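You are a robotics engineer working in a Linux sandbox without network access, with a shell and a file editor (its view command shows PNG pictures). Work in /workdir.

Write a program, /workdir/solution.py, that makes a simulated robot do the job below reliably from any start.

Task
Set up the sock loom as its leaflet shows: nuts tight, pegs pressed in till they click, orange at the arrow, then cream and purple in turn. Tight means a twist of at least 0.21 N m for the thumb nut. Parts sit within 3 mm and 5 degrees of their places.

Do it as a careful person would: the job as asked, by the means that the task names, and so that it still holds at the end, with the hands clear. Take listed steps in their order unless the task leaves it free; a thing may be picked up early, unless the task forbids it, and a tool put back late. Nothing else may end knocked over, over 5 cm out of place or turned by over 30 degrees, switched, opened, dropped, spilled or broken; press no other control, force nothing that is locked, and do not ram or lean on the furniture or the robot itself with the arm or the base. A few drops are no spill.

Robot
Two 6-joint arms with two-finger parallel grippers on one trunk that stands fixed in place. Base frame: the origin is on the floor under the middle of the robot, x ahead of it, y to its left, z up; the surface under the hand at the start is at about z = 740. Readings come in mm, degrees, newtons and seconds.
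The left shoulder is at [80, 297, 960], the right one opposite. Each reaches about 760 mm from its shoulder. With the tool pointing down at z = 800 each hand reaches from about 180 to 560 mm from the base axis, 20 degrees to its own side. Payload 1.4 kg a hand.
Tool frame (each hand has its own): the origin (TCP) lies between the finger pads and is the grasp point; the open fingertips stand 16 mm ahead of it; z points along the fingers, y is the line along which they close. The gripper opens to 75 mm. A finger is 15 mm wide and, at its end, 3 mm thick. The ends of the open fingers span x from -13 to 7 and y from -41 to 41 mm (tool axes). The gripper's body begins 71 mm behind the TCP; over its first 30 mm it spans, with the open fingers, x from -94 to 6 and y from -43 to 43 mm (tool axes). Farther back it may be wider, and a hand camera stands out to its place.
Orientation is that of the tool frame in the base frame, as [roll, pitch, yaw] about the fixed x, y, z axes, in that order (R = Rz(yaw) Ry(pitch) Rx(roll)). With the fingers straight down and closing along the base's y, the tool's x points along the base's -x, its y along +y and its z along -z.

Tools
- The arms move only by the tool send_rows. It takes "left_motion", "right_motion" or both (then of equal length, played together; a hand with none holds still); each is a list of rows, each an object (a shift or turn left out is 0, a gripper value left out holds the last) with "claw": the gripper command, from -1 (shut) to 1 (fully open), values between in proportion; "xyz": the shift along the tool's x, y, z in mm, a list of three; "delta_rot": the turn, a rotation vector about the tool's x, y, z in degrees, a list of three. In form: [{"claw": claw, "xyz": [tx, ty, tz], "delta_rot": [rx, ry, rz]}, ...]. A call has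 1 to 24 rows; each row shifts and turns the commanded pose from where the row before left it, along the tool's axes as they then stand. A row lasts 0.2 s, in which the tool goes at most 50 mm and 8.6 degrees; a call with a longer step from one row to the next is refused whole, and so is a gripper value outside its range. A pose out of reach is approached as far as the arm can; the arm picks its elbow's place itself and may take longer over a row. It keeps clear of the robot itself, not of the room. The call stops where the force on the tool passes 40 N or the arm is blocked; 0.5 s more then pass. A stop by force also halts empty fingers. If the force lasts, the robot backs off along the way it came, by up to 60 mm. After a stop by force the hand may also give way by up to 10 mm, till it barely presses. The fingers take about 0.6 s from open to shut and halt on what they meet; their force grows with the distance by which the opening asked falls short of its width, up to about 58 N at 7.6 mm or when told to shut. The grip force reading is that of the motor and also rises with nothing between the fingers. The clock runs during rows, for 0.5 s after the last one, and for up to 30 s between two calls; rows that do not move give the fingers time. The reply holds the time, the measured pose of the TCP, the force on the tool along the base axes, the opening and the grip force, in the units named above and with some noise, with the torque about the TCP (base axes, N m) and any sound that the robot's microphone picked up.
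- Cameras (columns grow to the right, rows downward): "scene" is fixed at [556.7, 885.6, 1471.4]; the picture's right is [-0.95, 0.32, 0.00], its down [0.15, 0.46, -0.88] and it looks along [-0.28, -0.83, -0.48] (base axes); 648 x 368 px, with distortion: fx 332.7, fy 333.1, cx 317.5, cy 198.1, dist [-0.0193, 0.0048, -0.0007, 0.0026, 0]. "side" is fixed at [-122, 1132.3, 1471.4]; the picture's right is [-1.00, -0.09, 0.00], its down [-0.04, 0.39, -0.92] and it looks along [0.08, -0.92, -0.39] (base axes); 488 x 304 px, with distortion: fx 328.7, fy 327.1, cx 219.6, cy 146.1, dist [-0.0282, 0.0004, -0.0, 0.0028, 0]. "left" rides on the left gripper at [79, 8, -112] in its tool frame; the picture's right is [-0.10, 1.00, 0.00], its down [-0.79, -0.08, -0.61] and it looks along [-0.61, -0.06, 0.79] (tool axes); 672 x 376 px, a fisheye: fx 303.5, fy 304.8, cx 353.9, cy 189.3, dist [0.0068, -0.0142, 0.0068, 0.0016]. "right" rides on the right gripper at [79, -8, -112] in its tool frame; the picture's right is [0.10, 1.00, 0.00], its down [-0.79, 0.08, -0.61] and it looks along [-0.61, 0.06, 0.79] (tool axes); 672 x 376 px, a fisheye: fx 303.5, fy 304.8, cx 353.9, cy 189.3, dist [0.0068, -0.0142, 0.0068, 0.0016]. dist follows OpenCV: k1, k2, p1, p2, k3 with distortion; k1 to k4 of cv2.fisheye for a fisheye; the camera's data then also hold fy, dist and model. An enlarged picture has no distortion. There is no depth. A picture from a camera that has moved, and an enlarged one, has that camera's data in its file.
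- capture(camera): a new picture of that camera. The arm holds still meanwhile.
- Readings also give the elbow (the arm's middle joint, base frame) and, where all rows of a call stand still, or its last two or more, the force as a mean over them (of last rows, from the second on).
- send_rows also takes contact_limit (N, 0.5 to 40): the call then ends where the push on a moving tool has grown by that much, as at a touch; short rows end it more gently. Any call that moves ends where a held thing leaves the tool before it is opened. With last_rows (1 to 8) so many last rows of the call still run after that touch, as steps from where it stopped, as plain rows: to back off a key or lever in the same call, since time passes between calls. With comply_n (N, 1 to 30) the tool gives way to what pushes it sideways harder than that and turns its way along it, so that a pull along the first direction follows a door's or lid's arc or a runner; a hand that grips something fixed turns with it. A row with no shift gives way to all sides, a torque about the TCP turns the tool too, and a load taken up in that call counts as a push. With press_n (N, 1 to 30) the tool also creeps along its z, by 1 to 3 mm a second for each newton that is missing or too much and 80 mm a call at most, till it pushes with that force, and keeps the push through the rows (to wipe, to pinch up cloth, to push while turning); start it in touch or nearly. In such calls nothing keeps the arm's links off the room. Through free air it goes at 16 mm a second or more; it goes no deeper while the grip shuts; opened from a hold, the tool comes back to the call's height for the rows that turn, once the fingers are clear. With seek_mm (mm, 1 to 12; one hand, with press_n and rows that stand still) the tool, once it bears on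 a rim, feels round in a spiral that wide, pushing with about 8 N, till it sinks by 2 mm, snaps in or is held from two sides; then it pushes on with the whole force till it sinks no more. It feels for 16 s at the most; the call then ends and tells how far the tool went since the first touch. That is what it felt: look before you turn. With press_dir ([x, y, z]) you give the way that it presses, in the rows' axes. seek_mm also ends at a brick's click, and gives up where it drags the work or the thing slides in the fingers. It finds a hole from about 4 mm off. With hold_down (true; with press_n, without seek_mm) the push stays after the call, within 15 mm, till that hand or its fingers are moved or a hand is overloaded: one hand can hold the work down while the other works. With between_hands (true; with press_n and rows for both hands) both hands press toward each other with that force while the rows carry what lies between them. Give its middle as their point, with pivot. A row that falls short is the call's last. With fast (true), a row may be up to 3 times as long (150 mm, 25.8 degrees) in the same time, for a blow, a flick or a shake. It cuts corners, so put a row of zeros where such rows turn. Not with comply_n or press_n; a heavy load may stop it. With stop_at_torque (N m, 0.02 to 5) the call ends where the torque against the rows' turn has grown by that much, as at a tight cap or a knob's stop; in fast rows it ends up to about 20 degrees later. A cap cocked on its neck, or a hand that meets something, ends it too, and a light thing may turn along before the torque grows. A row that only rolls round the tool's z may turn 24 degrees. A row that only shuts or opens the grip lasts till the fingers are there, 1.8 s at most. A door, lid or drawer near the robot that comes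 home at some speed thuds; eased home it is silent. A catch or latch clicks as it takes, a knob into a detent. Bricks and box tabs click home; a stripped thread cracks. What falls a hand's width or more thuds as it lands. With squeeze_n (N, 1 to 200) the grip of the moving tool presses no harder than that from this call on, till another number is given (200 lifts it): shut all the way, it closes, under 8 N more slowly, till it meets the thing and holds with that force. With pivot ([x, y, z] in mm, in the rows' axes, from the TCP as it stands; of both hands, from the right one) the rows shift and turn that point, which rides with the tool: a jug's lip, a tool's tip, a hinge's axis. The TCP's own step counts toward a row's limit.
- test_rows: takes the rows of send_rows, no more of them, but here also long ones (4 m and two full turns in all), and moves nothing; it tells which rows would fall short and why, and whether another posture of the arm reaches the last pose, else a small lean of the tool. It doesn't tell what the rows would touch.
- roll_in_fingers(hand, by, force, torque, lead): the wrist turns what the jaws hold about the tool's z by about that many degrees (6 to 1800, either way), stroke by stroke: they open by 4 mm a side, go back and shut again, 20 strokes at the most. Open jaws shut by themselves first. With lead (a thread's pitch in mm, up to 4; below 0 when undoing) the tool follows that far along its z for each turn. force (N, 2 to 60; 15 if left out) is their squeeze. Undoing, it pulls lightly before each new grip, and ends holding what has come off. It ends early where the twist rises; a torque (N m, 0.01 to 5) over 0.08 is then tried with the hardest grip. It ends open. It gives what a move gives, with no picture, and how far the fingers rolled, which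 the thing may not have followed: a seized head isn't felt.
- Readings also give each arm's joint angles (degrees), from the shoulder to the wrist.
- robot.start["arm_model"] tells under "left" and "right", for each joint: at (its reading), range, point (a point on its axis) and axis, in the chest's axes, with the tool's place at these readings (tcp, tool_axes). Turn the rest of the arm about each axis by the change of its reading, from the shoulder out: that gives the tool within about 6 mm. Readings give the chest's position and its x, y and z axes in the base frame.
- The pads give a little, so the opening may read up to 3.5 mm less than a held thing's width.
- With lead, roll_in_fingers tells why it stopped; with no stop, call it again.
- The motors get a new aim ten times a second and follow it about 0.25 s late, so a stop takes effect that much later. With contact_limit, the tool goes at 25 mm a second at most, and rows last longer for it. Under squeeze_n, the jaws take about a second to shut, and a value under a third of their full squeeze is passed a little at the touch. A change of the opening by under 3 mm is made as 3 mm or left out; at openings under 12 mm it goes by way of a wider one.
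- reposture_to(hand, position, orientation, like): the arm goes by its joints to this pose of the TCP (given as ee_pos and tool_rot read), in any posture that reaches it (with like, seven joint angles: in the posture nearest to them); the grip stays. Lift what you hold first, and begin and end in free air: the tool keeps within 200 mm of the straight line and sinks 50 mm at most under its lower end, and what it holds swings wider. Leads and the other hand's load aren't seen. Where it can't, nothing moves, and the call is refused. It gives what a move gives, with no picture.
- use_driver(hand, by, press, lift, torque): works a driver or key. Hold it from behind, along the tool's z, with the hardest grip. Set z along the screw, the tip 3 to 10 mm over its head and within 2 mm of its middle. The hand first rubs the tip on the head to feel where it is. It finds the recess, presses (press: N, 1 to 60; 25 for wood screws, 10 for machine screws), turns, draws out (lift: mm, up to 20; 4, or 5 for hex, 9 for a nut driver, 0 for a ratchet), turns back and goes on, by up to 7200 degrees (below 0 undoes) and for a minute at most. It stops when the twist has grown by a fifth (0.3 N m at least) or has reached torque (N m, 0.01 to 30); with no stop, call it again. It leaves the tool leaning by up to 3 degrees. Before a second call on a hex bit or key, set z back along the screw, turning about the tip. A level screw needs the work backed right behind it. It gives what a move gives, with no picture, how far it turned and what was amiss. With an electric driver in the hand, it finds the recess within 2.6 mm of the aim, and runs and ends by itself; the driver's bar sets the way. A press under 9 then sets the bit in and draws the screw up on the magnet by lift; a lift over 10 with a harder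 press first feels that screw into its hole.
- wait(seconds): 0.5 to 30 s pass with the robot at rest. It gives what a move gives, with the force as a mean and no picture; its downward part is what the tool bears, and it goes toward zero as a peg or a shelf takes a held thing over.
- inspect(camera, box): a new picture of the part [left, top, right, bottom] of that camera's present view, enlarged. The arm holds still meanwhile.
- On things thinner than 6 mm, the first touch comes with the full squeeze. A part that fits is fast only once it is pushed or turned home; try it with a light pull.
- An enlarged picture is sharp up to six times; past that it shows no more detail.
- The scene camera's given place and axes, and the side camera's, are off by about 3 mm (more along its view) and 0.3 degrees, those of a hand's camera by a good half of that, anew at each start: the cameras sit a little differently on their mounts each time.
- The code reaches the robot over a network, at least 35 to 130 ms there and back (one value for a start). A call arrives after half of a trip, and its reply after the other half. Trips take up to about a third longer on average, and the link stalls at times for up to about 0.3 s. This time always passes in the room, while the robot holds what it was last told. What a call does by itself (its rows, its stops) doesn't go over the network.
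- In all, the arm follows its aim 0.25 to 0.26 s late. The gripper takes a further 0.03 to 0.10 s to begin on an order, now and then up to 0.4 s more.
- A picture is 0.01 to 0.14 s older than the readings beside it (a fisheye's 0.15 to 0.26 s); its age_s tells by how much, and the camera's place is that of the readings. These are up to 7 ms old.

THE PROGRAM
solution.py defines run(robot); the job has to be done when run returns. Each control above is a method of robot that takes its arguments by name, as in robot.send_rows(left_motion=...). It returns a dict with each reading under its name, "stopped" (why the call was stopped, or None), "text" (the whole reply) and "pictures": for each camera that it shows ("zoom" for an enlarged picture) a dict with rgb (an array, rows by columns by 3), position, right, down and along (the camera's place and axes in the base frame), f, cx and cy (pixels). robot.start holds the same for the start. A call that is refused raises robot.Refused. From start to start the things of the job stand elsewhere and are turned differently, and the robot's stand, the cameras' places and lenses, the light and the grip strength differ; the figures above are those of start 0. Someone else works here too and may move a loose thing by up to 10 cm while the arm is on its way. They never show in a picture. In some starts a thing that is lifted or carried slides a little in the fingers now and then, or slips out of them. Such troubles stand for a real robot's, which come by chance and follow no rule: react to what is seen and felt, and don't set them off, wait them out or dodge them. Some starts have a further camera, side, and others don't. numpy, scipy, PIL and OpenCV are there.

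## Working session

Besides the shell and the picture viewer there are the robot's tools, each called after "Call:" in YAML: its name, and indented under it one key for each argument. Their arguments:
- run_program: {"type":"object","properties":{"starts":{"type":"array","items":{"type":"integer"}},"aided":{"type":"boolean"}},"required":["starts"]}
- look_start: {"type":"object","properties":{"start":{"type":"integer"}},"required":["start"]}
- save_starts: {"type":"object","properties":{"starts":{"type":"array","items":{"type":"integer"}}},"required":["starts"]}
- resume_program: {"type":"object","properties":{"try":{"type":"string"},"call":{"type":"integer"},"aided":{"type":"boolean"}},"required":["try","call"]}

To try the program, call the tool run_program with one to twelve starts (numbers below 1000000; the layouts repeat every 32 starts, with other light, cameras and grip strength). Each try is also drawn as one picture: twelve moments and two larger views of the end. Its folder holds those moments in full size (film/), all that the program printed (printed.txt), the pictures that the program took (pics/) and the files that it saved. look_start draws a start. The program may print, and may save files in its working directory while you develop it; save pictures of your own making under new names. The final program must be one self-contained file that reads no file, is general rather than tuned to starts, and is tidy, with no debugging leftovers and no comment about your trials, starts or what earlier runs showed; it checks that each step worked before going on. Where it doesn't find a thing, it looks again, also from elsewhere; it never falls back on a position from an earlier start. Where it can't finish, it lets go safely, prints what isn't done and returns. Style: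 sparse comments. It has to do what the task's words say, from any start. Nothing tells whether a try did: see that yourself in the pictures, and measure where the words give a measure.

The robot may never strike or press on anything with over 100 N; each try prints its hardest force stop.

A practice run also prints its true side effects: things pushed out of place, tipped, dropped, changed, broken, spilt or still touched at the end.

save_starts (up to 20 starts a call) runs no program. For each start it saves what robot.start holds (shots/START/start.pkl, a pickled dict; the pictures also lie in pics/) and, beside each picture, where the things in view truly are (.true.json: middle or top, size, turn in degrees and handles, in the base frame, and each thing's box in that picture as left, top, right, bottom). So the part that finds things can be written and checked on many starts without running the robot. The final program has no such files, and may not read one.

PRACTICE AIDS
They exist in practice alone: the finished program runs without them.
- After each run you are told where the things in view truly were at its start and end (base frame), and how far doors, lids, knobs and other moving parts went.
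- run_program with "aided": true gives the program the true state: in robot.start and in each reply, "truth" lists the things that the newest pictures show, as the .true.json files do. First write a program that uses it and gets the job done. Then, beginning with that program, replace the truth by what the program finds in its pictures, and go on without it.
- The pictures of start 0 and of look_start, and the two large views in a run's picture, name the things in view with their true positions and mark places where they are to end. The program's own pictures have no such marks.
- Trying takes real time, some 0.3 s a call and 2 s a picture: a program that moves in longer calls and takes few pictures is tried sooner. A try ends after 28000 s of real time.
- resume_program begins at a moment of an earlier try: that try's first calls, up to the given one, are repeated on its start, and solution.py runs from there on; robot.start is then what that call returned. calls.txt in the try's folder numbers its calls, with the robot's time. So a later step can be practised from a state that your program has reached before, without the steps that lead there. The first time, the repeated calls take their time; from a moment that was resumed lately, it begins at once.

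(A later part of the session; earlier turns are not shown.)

```bash
cd /workdir && sed -n 1,420p src/g_job.py
```

```text
# ---------------------------------------------------------------- the job

PEG_HOLES = np.vstack([RAIL_HOLES, (0, 119, RAIL_Z), (0, -119, RAIL_Z)])
PLACES = {'brown': STUDS, 'brass': STUDS, 'orange': PEG_HOLES[[0]], 'purple': PEG_HOLES[[2, 4, 6, 7, 9, 11, 13]],
          'cream': PEG_HOLES[[1, 3, 5, 8, 10, 12, 14, 15]]}
NAMES = {'brown': 'bridge', 'brass': 'thumb nut', 'orange': 'orange peg', 'purple': 'purple peg', 'cream': 'cream peg'}
STROKE_STEP = 7.5
TIME_LIMIT = 8000.0
END_ON = -36.0  # the swing at which a held peg hides behind its head
NUT_TOP = RAIL_Z + 15
NUT_LOW = NUT_TOP + 2.5  # from here on the twist is read more often
TIGHT = 0.38  # N m over the free-running twist, with a margin for the joints' friction


def part(hole):
    """Which part a peg hole is in: 0 for the rails, 1 or -1 for a bridge."""
    return int(np.sign(hole[1])) if abs(hole[0]) < 10 else 0


def nearest(places, point):
    return min(places, key=lambda place: norm((place - point)[:2]))


def in_loom(peg):
    tip = peg.foot()
    return peg.standing() and norm((nearest(PEG_HOLES, tip) - tip)[:2]) < 9 and tip[2] < RAIL_Z


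def fenced_in(thing):
    """Whether the fitted pegs would stand between the robot and this thing."""
    return thing.p[0] > -50 and abs(thing.p[1]) < 150


class Job:
    def __init__(self, robot):
        self.things = [peg_in(hole, None, 0.0) for hole in RACK_HOLES]
        self.backdrop = Backdrop()
        self.arms = [Arm(robot, hand, self.things, self.backdrop) for hand in SIDE]
        self.arm = self.arms[1]
        self.rng = np.random.default_rng(0)
        self.failed, self.tight, self.presses, self.unclicked = [], [], [], []
        self.grasp, self.relays, self.fitters = None, 0, {}
        self.searches = dict.fromkeys(PLACES, 0)

    def use(self, arm):
        if arm is not self.arm:
            self.arm.travel(PARK)
            self.arm, arm.cov = arm, arm.cov + np.diag(4 * BOARD_DRIFT) ** 2

    def loose(self, colour):
        return [t for t in self.things if t.colour == colour and not t.fixed]

    def open_places(self, colour):
        fitted = [t.p for t in self.things if t.fixed and t.colour == colour]
        return [place for place in PLACES[colour] if all(norm((place - p)[:2]) > 6 for p in fitted)]

    def places_for(self, thing):
        """Pegs that look alike click either in the rails or in a bridge, so each tries the rails first."""
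        places = self.open_places(thing.colour)
        if thing.kind != 'peg':
            return places
        untried = [hole for hole in places if part(hole) not in thing.refused] or places
        return [hole for hole in untried if not part(hole)] or untried

    def lying(self):
        return [t for t in self.things if not t.fixed and not t.standing()]

    def beside(self, others, gap):
        """Other things that lie this near to these."""
        return [t for t in self.lying() if t not in others and self.open_places(t.colour) and any(overlap(t, other) > -gap for other in others)]

    def fix(self, thing):
        thing.fixed = True
        self.things.append(thing)

    def forget(self, gone):
        self.things[:] = [t for t in self.things if t not in gone]

    # -- knowing where things are

    def observe(self):
        view = self.arm.look()
        if norm(np.sqrt(np.diag(view.cov)[:3])) < 8:
            if view.holes:
                self.backdrop.note(view)
            self.note_standing(view)
            self.note_lying(view)
        return view

    def note_standing(self, view):
        sites = [(hole, None) for hole in RACK_HOLES] + [(hole, c) for c in PEG_COLOURS for hole in self.open_places(c)]
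        for hole, due in sites:
            if unit(view.pos - hole)[2] < 0.6 or not view.sees(hole + lathe((0, 7))).all():
                continue
            there = [t for t in self.things if t.standing() and norm((t.p - hole)[:2]) < 5]
            if hole_shade(view, hole, np.eye(3), 4.2) < 0.6:
                self.forget(there)
            elif view.sees(hole + 44 * UP) and (there or due):
                peg = standing_peg(view, hole)
                if due and peg.colour == due:
                    peg = max((fit(view, peg_in(hole + z * UP, due), (1, 1, 2), (2, 2, 2), (2.5, 1.5, 1, 0.8)) for z in (0, 6)),
                              key=lambda t: t.score)
                if peg.score > max([t.score for t in there], default=0.7) and due in (None, peg.colour):
                    peg.refused = sum((t.refused for t in there), ())
                    self.forget(there)
                    self.things.append(peg)

    def note_lying(self, view):
        lying = self.lying()
        shown = {t: view.sees(t.beads()[:, :3]).mean() * (unit(view.pos - t.p)[2] > 0.6) for t in lying}
        raised = [t for t in self.things if t not in lying and not 0 < t.score < 0.45]
        if self.arm.held:
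            raised.append(self.arm.held.carried(*self.arm.pose()))
        screens = view.project(np.vstack([STUDS] + [t.beads()[:, :3] for t in raised if t.colour]))

        def screened(thing, reach):
            return norm(screens - view.project(thing.middle()), axis=1).min() < reach * view.scale(thing.middle())

        missing = [t for t in lying if shown[t] == 1 and not screened(t, 25)]
        least = {colour: LEAST[colour] * max(0.72, 1 - 0.07 * count) for colour, count in self.searches.items()}
        for thing in lying_things(view, [t for t in lying if shown[t] > 0.7], self.backdrop, least):
            mirage = hidden(view, thing.beads()[:, :3], [t for t in raised if t.colour in (None, thing.colour)], 1).mean() > 0.4
            if mirage or screened(thing, 7) or any(overlap(t, thing) > 5 for t in raised if t.fixed):
                continue
            rivals = [t for t in self.things if t in lying and overlap(t, thing) > 5]
            same = [t.trust for t in rivals if alike(t, thing)]
            missing = [t for t in missing if t not in rivals]
            if same or all(thing.score > t.score - 0.05 or shown[t] == 1 and norm(t.middle() - thing.middle()) > 7 for t in rivals):
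                thing.trust = min(3, 1 + max(same, default=0))
                thing.refused = sum((t.refused for t in rivals if t.colour == thing.colour), ())
                self.forget(rivals)
                self.things.append(thing)
        for thing in missing:
            thing.trust -= 1 if coloured(view, thing) > 0.6 else 3
        self.forget([t for t in missing if t.trust < 1])

    def scan(self, targets, distance=310):
        views = []
        for target in targets:
            patch = target + np.stack(grid((-55, 0, 55), (-55, 0, 55), [0]), -1)
            if views and np.any([v.sees(patch) & (unit(v.pos - patch)[:, 2] > 0.8) for v in views], 0).all():
                continue
            arms = sorted(self.arms, key=lambda arm: norm((arm.base() - target)[:2]) - 170 * (arm is self.arm))
            for arm, away in itertools.product(arms, (distance, 0.8 * distance)):
                q = arm.viewpoint(target, away, self.rng)
                if q is not None:
                    self.use(arm)
                    arm.travel(q)
                    views.append(self.observe())
                    break
        return views

    def survey(self, side, distance=310):
        self.scan([np.array([x, side * y, 757.0]) + self.rng.uniform(-1, 1, 3) * [310 - distance, 310 - distance, 0] / 2
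                   for y in (400, 290, 180, 60) for x in (-165, -50, 75)], distance)

    def search(self, near):
        offsets = [(0, 0, 0), (-75, -75, 0), (75, -75, 0), (75, 75, 0), (-75, 75, 0)]
        self.scan(np.clip(near + np.array(offsets), (-190, -440, 757), (110, 410, 757)), 280)

    def seek(self, colour):
        """Surveys one half from nearer; with each such search, weaker matches of this colour count."""
        self.searches[colour] += 1
        self.survey((1, -1)[(colour == 'cream') == self.searches[colour] % 2], 260)

    def confirm(self, thing):
        """Looks again at something seen only once, with holes in view to place it by, and forgets it unless it shows."""
        spot, known = thing.middle(), self.lying()
        for share, distance in ((0.3, 260), (0.6, 310), (0, 240)):
            self.scan([spot + share * (nearest(HOLES, spot) - spot)], distance)
            again = [t for t in self.loose(thing.colour) if t not in known and norm(t.middle() - spot) < 20]
            for other in again:
                other.trust = max(2, other.trust)
            if again:
                break
        self.forget([thing])

    # -- choosing

    def fitting(self, arm, thing):
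        key = arm.hand, thing.colour, thing.refused
        if key not in self.fitters:
            self.fitters[key] = fitter(arm, thing.colour, self.places_for(thing))
        return self.fitters[key]

    def choose(self, arm, thing, direct, like=None, limit=np.inf):
        """The cheapest grasp from which the thing can be fitted directly, or else just moved."""
        grasp = grasps(thing, direct)
        grasp = some(grasp, grasp.cost < limit)
        failures = sum(np.exp(-(apart(grasp, p, R) / 2) ** 2) for hand, p, R in self.failed if hand == arm.hand)
        cost = grasp.cost + np.where(failures < 1.7 + arm.daring / 2, 7 * failures, np.inf)
        cost = cost + effort(arm, grasp.p, grasp.R, grasp.opening, target=thing)
        if thing.kind == 'peg' and in_loom(thing):
            cost = cost + (lever(grasp.R, PEG_PAD) / 35) ** 2
        elif direct and np.isfinite(cost).any():
            ok = np.argsort(cost)[:min(np.isfinite(cost).sum(), 250)]
            cost, rest = np.full(len(cost), np.inf), cost[ok] + self.fitting(arm, thing)(thing, some(grasp, ok))
            cost[ok] = rest
        stay = 0 if like is None else 4 * apart(grasp, like.p, like.R)
        return some(grasp._replace(cost=cost), (cost + stay).argmin())

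    def best_rest(self, arm, held, grasp):
        """Where to lay the thing down so that one of the arms can fit it from there."""
        cost, p, R, lying = rests(arm, held, grasp.by_head, grasp.opening)
        middle = np.mean([other.base()[1] for other in self.arms])
        best = np.inf, None, None, None
        for k in np.argsort(cost + 2.5 * self.rng.gumbel(size=len(cost)))[:50]:
            if cost[k] < best[0]:
                there = lying.carried(p[k], R[k])
                onward = min(self.choose(other, there, True, limit=1.5).cost for other in self.arms)
                total = cost[k] + min(onward, 60 + abs(there.p[1] - middle) / 20)
                best = min(best, (total, p[k], R[k], lying), key=lambda option: option[0])
        return best

    def plan(self, things, to_fit):
        """A good way to take one of these things: the arm, the thing, the grasp and whether it is fitted from that."""
        def rank(way):
            grasp, arm, thing = way
            return grasp.cost + (arm is not self.arm) - 5 * min(thing.score, 0.8) - 5 * bool(thing.refused) + 3 * thing.doubtful()

        self.fitters.clear()
        for grasp, arm, thing in sorted([(self.choose(arm, t, to_fit), arm, t) for t in things for arm in self.arms], key=rank):
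            cost, direct = grasp.cost, to_fit
            for carrier in self.arms if to_fit and cost > 22 and not in_loom(thing) else ():
                carry = self.choose(carrier, thing, False)
                if carry.cost + 12 < cost:
                    total = carry.cost + self.best_rest(carrier, in_hand(thing, carry), carry)[0] + 6 + 5 * self.relays
                    if total < cost:
                        cost, grasp, arm, direct = total, carry, carrier, False
            if np.isfinite(cost):
                return arm, thing, grasp, direct
        return None

    def advance(self, colour):
        """Fits one thing of this colour, brings one to where it can be fitted from, or clears the way for one."""
        things = [t for t in self.loose(colour) if in_loom(t)] or self.loose(colour)
        seats = [seated(colour, spot) for spot in self.open_places(colour)]
        blockers = self.beside(seats, 2) or [t for t in self.lying() if colour in PEG_COLOURS and fenced_in(t) and self.open_places(t.colour)]
        for daring, choice in ((0, blockers), (1.5, blockers), (0, things), (1.5, things), (0, self.beside(things + seats, 20)), (3, things)):
            for arm in self.arms:
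                arm.daring = max(daring, min(3, self.relays // 2 * 1.5))
            way = self.plan(choice, choice is things)
            if way:
                break
        else:
            self.forget([t for t in things if not t.standing()])
            self.failed.clear()
            raise Trouble('no %s can be taken' % NAMES[colour])
        arm, thing, grasp, direct = way
        if thing.doubtful():
            return self.confirm(thing)
        arm.daring += 0.7
        self.take(arm, thing, grasp, direct)
        self.relays = self.relays + 1 if choice is things and not direct else 0
        if in_loom(thing):
            arm.heard = ''
            arm.grip(0)
            if self.seat(nearest(PEG_HOLES, thing.p)):
                return
        else:
            arm.rise(14, step=4)
            arm.rise(16)
        if not direct:
            self.lay()
        elif thing.kind == 'peg':
            self.fit_peg()
        else:
            self.fit_on_stud()

    # -- handling

    def take(self, arm, thing, grasp, direct):
        self.use(arm)
        arm.sync()
        for _ in range(4):
            self.grasp = grasp
            if abs(arm.opening - max(grasp.opening, HOVER_OPENING)) > 3:
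                arm.grip(max(grasp.opening, HOVER_OPENING))
            arm.travel(arm.joints(grasp.p + HOVER * UP, grasp.R))
            self.observe()
            near = [t for t in self.loose(thing.colour) if norm(t.middle() - thing.middle()) < 25 and in_loom(t) == in_loom(thing)]
            if near:
                thing = min(near, key=lambda t: norm(t.middle() - thing.middle()))
            if not near or thing.doubtful():
                self.forget([thing] * (not near))
                raise Trouble('the %s is not where it was' % NAMES[thing.colour])
            grasp = self.choose(arm, thing, direct, grasp)
            if not np.isfinite(grasp.cost):
                raise Trouble('the %s cannot be taken as planned' % NAMES[thing.colour])
            if apart(grasp, self.grasp.p, self.grasp.R) < 1.6:
                break
        else:
            raise Trouble('no steady plan for the grasp')
        self.grasp = grasp
        arm.line(grasp.p + 17 * UP, grasp.R, step=8, claw=grasp.opening)
        arm.settle(grasp.p + 17 * UP, grasp.R, PEG_PAD, tol=1.0, tries=3)
        arm.line(grasp.p + 0.7 * UP, grasp.R, step=2.5)
        if norm(arm.settle(grasp.p, grasp.R, PEG_PAD, tol=0.9, tries=3)[:3]) > 4:
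            raise Trouble('the fingers do not get down')
        p, R = arm.pose()
        if grasp.dip > 1:  # tilted fingers scoop the thing towards the lower one
            arm.line(p - (grasp.dip + 2.5) * UP - 1.5 * grasp.dip * np.sign(R[2, 1]) * R[:, 1], R, step=2)
            arm.grip(grasp.width + 7)
        arm.grip(grasp.width - 8 if grasp.width > 20 else 0, 18)  # a miss must not shove the thing far
        p[2] = arm.pose()[0][2]
        if abs(arm.opening - grasp.width) > 1.7:
            raise Trouble('the fingers did not shut on the %s' % NAMES[thing.colour])
        self.forget([thing])
        arm.held = in_hand(thing, grasp._replace(p=p, R=R))

    def check_load(self, depth_sd=0.2):
        arm = self.arm
        swings = range(-45, 46, 15) if arm.held.kind == 'peg' else (-14, 0, 14)
        if arm.measure(depth_sd=depth_sd) < 0.85 and arm.measure(swings, 2.0) < CLEAR_FIT:
            raise Trouble('the %s is not to be made out in the fingers' % NAMES[arm.held.colour])

    def release(self, opening):
        self.arm.held = None
        self.arm.grip(opening)
        self.arm.rise(HOVER)

    def lay(self):
        arm = self.arm
        cost, p, R, lying = self.best_rest(arm, arm.held, self.grasp)
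        if not np.isfinite(cost):
            raise Trouble('there is no room to lay it down')
        turn = logm(arm.held.R @ lying.R.T)
        path = np.array([p + R @ (lying.foot() - lying.moved(lying.p, expm(turn * t) @ lying.R).foot()) for t in np.linspace(1, 0, 10)])
        arm.travel(arm.joints(path[0] + 20 * UP, R))
        self.observe()
        arm.line(path[0] + 8 * UP, R, step=6)
        if norm(turn) > 0.03:
            arm.grip(0, 8)
        arm.line(path[0] + UP, R, step=2.5)
        arm.follow(arm.joints(path + 0.7 * UP, np.broadcast_to(R, (len(path), 3, 3))))
        self.things.append(lying.carried(*arm.pose()))
        self.release(self.grasp.opening)
        self.observe()

    def swipe(self, goal):
        arm = self.arm
        path, R, out, gain = plan_swipe(arm, goal)
        arm.travel(arm.joints(path[0] + 7 * out + 16 * UP, R))
        self.observe()
        arm.grip(0, 5)
        arm.line(path[0] + 7 * out + UP, R, step=3)
        arm.settle(path[0] + 7 * out, R, PEG_PAD, tol=1.0, tries=2)
        path = np.vstack([path[0] + 3 * out, path])
        ahead = np.outer(np.linspace(0, 3, len(path)).clip(0, 1), arm.strain(arm.held.foot(), -0.6 * out))
        arm.follow(arm.joints(path, np.broadcast_to(R, (len(path), 3, 3))), ahead)
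        arm.settle(path[-1], R, PEG_PAD, tol=1.2, tries=2)
        arm.line(path[-1] + 5 * out, R, step=3)
        arm.grip(0)
        arm.held = arm.held.swung(gain)
        arm.rise(25)
        found = arm.measure(np.linspace(-gain, 15 * np.sign(gain), 7), 2.0) > CLEAR_FIT
        if not found or swing(arm.held) < -22:
            arm.held = arm.held.swung(END_ON - swing(arm.held) if gain > 0 else 0)
            raise Trouble('the peg is not to be made out in the fingers')

    def aim(self, last):
        """Swings the peg until a hole can take it; gives that hole and the hand's yaw, or None if none is in reach."""
        arm, holes = self.arm, self.places_for(self.arm.held)
        for swipes in range(5):
            cost, yaw = insertions(arm, holes, arm.held.p, [swing(arm.held)])
            swiped = swipe_costs(insertions(arm, holes, arm.held.p, PEG_LEANS)[0].min(0))
            if cost.min() < swiped.min() + 3 + 2 * swipes or not np.isfinite(swiped.min()) or swipes == 4:
                break
            self.swipe(PEG_LEANS[swiped.argmin()])
        k = np.argmin(cost[:, 0] - [2 * np.array_equal(hole, last) for hole in holes])
        return (holes[k], yaw[k, 0]) if np.isfinite(cost[k, 0]) else (None, None)

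    def fit_peg(self):
        arm, hole, offset, slid = self.arm, None, np.zeros(2), bool(self.arm.held.refused)
        for attempt in range(18):
            last, (hole, yaw) = hole, self.aim(hole)
            if hole is None:
                return self.lay()
            again, b = np.array_equal(hole, last), swing(arm.held)
            R = arm.upright(tool(yaw, b))
            arm.travel(arm.joints(hole + (15 if again else 21) * UP - R @ arm.held.foot(), R), claw=0, squeeze_n=200)
            view = arm.look()
            self.check_load(2.0 if slid else 0.2)
            if abs(swing(arm.held) - b) > 6:
                continue
            spot = min([hole] + list(view.on_plane(dark_spots(view)[:, :2], RAIL_Z)), key=lambda P: 2.5 if P is hole else norm(P - hole))
            offset = offset * again + (attempt > 2) * self.rng.normal(0, 0.5, 2)
            off = self.enter(spot, yaw, offset)
            slid = off is None
            if off is not None:
                offset = np.clip(0.6 * offset - (0.3, 0.5) * np.clip(off[:2], -3, 3), -1.6, 1.6)
                arm.rise(RAIL_Z + 12 - arm.tip()[2], step=4)
            elif self.seat(spot):
                return
        raise Trouble('the peg does not go in')

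    def slide_in(self, mark, R, offset, way, tilt):
        """Lands the held thing tilted and short of the mark, drags it along way so that it dips in, and straightens it."""
        arm, t = self.arm, np.linspace(0, 1, 5)[1:, None]
        tip, leaning = arm.held.foot(), expm(np.radians(tilt) * (1 - np.vstack([0, t]))) @ R
        start = mark + offset - 2 * way - leaning[0] @ tip
        arm.line(start + 8 * UP, leaning[0], step=6, rest=0)
        arm.line(start + 3 * UP, leaning[0], step=2.5)
        arm.settle(start + 3 * UP, leaning[0], tip, tol=0.7, weights=(1, 1, 0.5, 0.3, 0.3, 0.1), tries=4)
        arm.line(start - 2 * UP, leaning[0], step=2)
        drag = arm.joints(start - 2 * UP + t * (6 * way - 2 * UP), leaning[[0] * 4])
        straighten = arm.joints(mark + (1 - t) * offset - (4 + 3 * t) * UP + (4 - 3 * t) * way - leaning[1:] @ tip, leaning[1:])
        arm.follow(np.vstack([drag, straighten]), arm.strain(tip, -2 * UP))

    def enter(self, hole, yaw, offset):
        """Tries the peg's tip in the hole; gives how far off it is, unless it sank."""
        arm, axes = self.arm, rot('z', yaw)
        arm.heard = ''
        self.slide_in(hole, arm.upright(tool(yaw, swing(arm.held))), axes[:, :2] @ offset, -axes[:, 0], -8 * axes[:, 1])
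        held, view = arm.held, arm.look()
        seen = arm.measure(view=view) > 0.6
        off = (arm.tip() - hole) @ axes
        arm.held = arm.held if off[2] > -5 else held
        dipped = seen and off[2] < -1.7 and abs(off[1]) < 2 and -2 < off[0] < 4.5
        return None if 'snap' in arm.heard or dipped or off[2] < -7 and norm(off[:2]) < 3.5 else off
```

```bash
cd /workdir && sed -n 421,900p src/g_job.py
```

```text
    def press(self, hole, forces, sway=0.0):
        """Pushes harder and harder until the peg clicks or strays; gives the depth of its tip once the push is off."""
        arm = self.arm
        tip, R, force = arm.held.foot(), arm.pose()[1], 0
        with contextlib.suppress(Trouble):
            for force in np.minimum(forces, 18 / np.abs(arm.strain(tip, UP)).max()) if 'snap' not in arm.heard else ():
                arm.push(tip, force, sway)
                off, tilt = arm.tip() - hole, norm(logm(arm.pose()[1] @ R.T))
                if 'snap' in arm.heard or tilt > 0.2 or norm(off[:2]) > 5 + force / 3 or off[2] < -16 - force / 2:
                    break
            arm.push(tip, force / 3)
        arm.push(tip, 0)
        return RAIL_Z - arm.tip()[2]

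    def seat(self, hole):
        """Presses the peg home, or leaves it standing for a fresh grip. False if it has come out again."""
        arm, key = self.arm, tuple(nearest(PEG_HOLES, hole))
        depth = self.press(hole, (4, 8, 12, 16, 20))
        if depth > 3 and 'snap' not in arm.heard:
            depth = self.press(hole, (14, 22, 31), 0.35)
        clicked = 'snap' in arm.heard
        self.presses += [key] * bool(depth > 7)
        hopeless = not clicked and depth > 7 and (self.presses.count(key) > 5 or len(arm.held.refused) > 4)
        if not clicked and not hopeless and arm.draws_out():
            arm.held.refused += (part(hole),) * bool(8 < depth < 14)
            self.presses = [other for other in self.presses if other != key]
            self.fitters.clear()
            return False
        peg = self.leave(hole, clicked or hopeless)
        self.unclicked += [peg] * bool(hopeless)
        self.release(25)
        return True

    def leave(self, hole, for_good):
        peg = peg_in(hole + 3 * UP * (not for_good), self.arm.held.colour, 0.5)
        peg.refused, peg.fixed = self.arm.held.refused, for_good
        self.things.append(peg)
        return peg

    def fit_on_stud(self):
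        arm, kind, colour = self.arm, self.arm.held.kind, self.arm.held.colour
        arm.grip(0)
        self.check_load(2.0)
        studs, P, poses = zip(*[(stud, p, R) for stud in self.open_places(colour) for p, R in seatings(colour, stud)])
        turned = np.array(poses) @ arm.held.R.T
        cost = effort(arm, P - turned @ arm.held.p, turned, self.grasp.opening, (4, 14))
        if not np.isfinite(cost.min()):
            raise Trouble('the %s cannot be brought to a stud' % kind)
        stud, pose, ahead = studs[cost.argmin()], poses[cost.argmin()], np.array([1.0, 0, 0])

        def hand(height, twist=3.0):
            R = rot('z', np.sign(stud[1]) * np.asarray(twist)) @ pose @ arm.held.R.T
            return stud + np.multiply.outer(height, UP) - R @ arm.held.foot(), R

        for attempt in range(24):
            if attempt % 3 == 0:
                arm.travel(arm.joints(*hand(14 if attempt else 20)))
                arm.look()
                self.check_load()
            aside = 1.5 * ahead + rot('z', 90 + 137.5 * attempt) @ ahead * 0.9 * np.sqrt(attempt % 12)
            self.slide_in(stud, hand(0)[1], aside, ahead, np.array([0, -3 if kind == 'bridge' else -7, 0]))
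            if arm.tip()[2] < stud[2] - 4.5 and norm((arm.tip() - stud)[:2]) < 6:
                break
            arm.rise(stud[2] + 8 - arm.tip()[2], step=4)
        else:
            raise Trouble('the %s does not go onto the stud' % kind)
        if kind == 'bridge':
            self.drop_between_rails(hand)
        arm.push(arm.held.foot(), 3)
        arm.push(arm.held.foot(), 0)
        self.fix(seated(colour, stud))
        self.release(self.grasp.opening)

    def drop_between_rails(self, hand):
        """Rests the bridge's high edge on the far rail and twists it off."""
        arm = self.arm
        for start, end in ((3, -2), (5, -3), (3, -5), (7, 0), (2, -7), (5, -5)):
            arm.line(*hand(-10, start), step=3)
            heights = np.r_[-12, -14, -16, [-17.5] * 7, -19, -20.5, -22, -23.5]
            twists = np.r_[[start] * 3, np.linspace(start, end, 7), np.linspace(end, (start + end) / 2, 4)]
            with contextlib.suppress(Trouble):
                arm.follow(arm.joints(*hand(heights, twists)), np.outer(ramp(heights, -11, -17), arm.strain(arm.held.foot(), -2 * UP)))
            if arm.held.carried(*arm.pose()).at(60, 0, -12)[2] < RAIL_Z - 3.5:
                return
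            arm.rise(RAIL_Z + 4 - arm.tip()[2], step=3)
        raise Trouble('the bridge does not go between the rails')

    def tighten(self, stud):
        nut = next(t for t in self.things if t.fixed and t.kind == 'nut' and norm((t.p - stud)[:2]) < 6)
        arm = max(self.arms, key=lambda arm: strokes(arm, stud + UP)[0])
        _, turns, pad = strokes(arm, stud + UP)
        if turns is None:
            raise Trouble('the nut is out of reach')
        self.use(arm)
        turns = rot('z', -np.arange(0, 10 * len(turns) - 9, STROKE_STEP / 2)) @ turns[0]

        def joints(steps, lift=0.0):
            return arm.joints(nut.p + (lift - 5) * UP - turns[steps] @ pad, turns[steps])

        arm.grip(44)
        arm.travel(joints(0, 25))
        arm.look()
        arm.line(nut.p - 5 * UP - turns[0] @ pad, turns[0], step=3)
        readings, total, strained = [], 0, 6 * (nut.p[2] < NUT_LOW)
        while total < 12 * 360:
            arm.settle(nut.p - 5 * UP - turns[0] @ pad, turns[0], pad, tol=1.4, tries=3)
            arm.grip(0, 48 if strained else 28)
            if not 22 < arm.opening < 31:
                if total == 0 and arm.opening < 10:
                    self.forget([nut])
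                raise Trouble('the fingers missed the nut')
            k = 0
            while k < len(turns) - 2:
                steps = np.arange(k, min(k + (2 if strained else 11 if nut.p[2] < NUT_LOW else 25), len(turns)), 1 if strained else 2)[1:]
                turned = (steps[-1] - k) * STROKE_STEP / 2
                nut.p[2] = max(NUT_TOP, nut.p[2] - turned / 360)
                arm.follow(joints(steps), slack=10, rest=1)
                k, total = steps[-1], total + turned
                twist = arm.twist - (np.percentile(readings, 40) if len(readings) > 4 else 0.15)
                if twist > TIGHT and strained:
                    self.tight.append(tuple(stud))
                    nut.p[2] = NUT_TOP
                    arm.play([arm.motor], rest=2)
                    return self.release(44)
                if twist > 0.12 and not strained:
                    arm.grip(0, 48)
                strained = 6 if twist > 0.12 else max(strained - 1, 0)
                readings += [arm.twist] * (not strained)
            arm.grip(44)
            arm.sync()
            arm.follow(joints(np.r_[k:0:-2, 0]))
        raise Trouble('the nut does not tighten')

    def recover(self):
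        arm = self.arm
        arm.sync()
        self.fitters.clear()
        near = arm.pose()[0] if self.grasp is None or arm.held else self.grasp.p
        if self.grasp is not None:
            self.failed.append((arm.hand, self.grasp.p, self.grasp.R))
        if arm.held and arm.opening > 5:
            held = arm.held.carried(*arm.pose())
            if not over_loom(held.foot()) or arm.draws_out():
                arm.rise(12, step=3)
                arm.rise(12)
                arm.sync()
                return self.lay()
            if in_loom(held):
                self.leave(nearest(PEG_HOLES, held.foot()), 'snap' in arm.heard)
            elif held.kind != 'peg' and norm((nearest(STUDS, held.p) - held.p)[:2]) < 6:
                self.fix(seated(held.colour, nearest(STUDS, held.p)))
        self.release(max(arm.opening + 7 * (arm.opening < 54), 22))
        arm.sync()
        self.search(near)

    def attempt(self, action, *arguments):
        """Runs one step, and after trouble gets the hand empty and clear again."""
        for step in [lambda: action(*arguments)] + [self.recover] * 4:
            try:
                step()
                break
            except Exception as trouble:
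                print('Trouble:', trouble)
        self.grasp = None if self.arm.held is None else self.grasp
        return self.arm.held is None

    def get_ready(self):
        for arm in self.arms:
            arm.sync()
        for arm in self.arms:
            self.use(arm)
            arm.calibrate()

    def complete(self, colour):
        """Fills all places of this colour; tells whether that worked."""
        for turn in range(6 * len(PLACES[colour]) + 20):
            overdue = turn > 2 * len(PLACES[colour]) + 4 and turn % 6 == 0 and self.searches[colour] < 4
            slack = [stud for stud in STUDS if colour == 'brass' and tuple(stud) not in self.tight
                     and not any(np.array_equal(stud, place) for place in self.open_places(colour))]
            if slack:
                step = self.tighten, slack[0]
            elif not self.open_places(colour):
                return True
            elif self.loose(colour) and not overdue:
                step = self.advance, colour
            elif self.searches[colour] < 10:
                step = self.seek, colour
            else:
                break
            if self.arm.clock > TIME_LIMIT or not self.attempt(*step):
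                break
        return False

    def review(self):
        """Looks over the loom and reopens the place of any peg whose hole shows empty."""
        for y in (-80, 80):
            for view in self.scan([np.array([0.0, y, RAIL_Z])], 270):
                spots = view.on_plane(dark_spots(view)[:, :2], RAIL_Z)
                self.forget([t for t in self.things if t.fixed and t.kind == 'peg' and np.any(norm((spots - t.p)[:, :2], axis=1) < 2)])

    def work(self):
        for _ in range(3):
            try:
                self.get_ready()
                break
            except Exception as trouble:
                print('Trouble:', trouble)
        else:
            return
        for side in (-1, 1):
            self.attempt(self.survey, side)
        for colour in list(PLACES) * 2:
            if len(self.loose(colour)) < len(PLACES[colour]):
                self.attempt(self.seek, colour)
        if all(self.complete(colour) for colour in PLACES):
            self.attempt(self.review)
            all(self.complete(colour) for colour in PEG_COLOURS)

    def finish(self):
        arm = self.arm
        for step in ([lambda: self.release(arm.opening + 12)] if arm.held else []) + [lambda: arm.travel(PARK)]:
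                step()
        missing = ['%d x %s not fitted' % (len(self.open_places(c)), NAMES[c]) for c in PLACES if self.open_places(c)]
        missing += ['a thumb nut not tight'] * (2 - len(self.tight)) + ['a %s did not click' % NAMES[t.colour] for t in self.unclicked]
        print('Not done: ' + '; '.join(missing) if missing else 'The loom is set up.')


def run(robot):
    job = Job(robot)
    job.work()
    job.finish()
```

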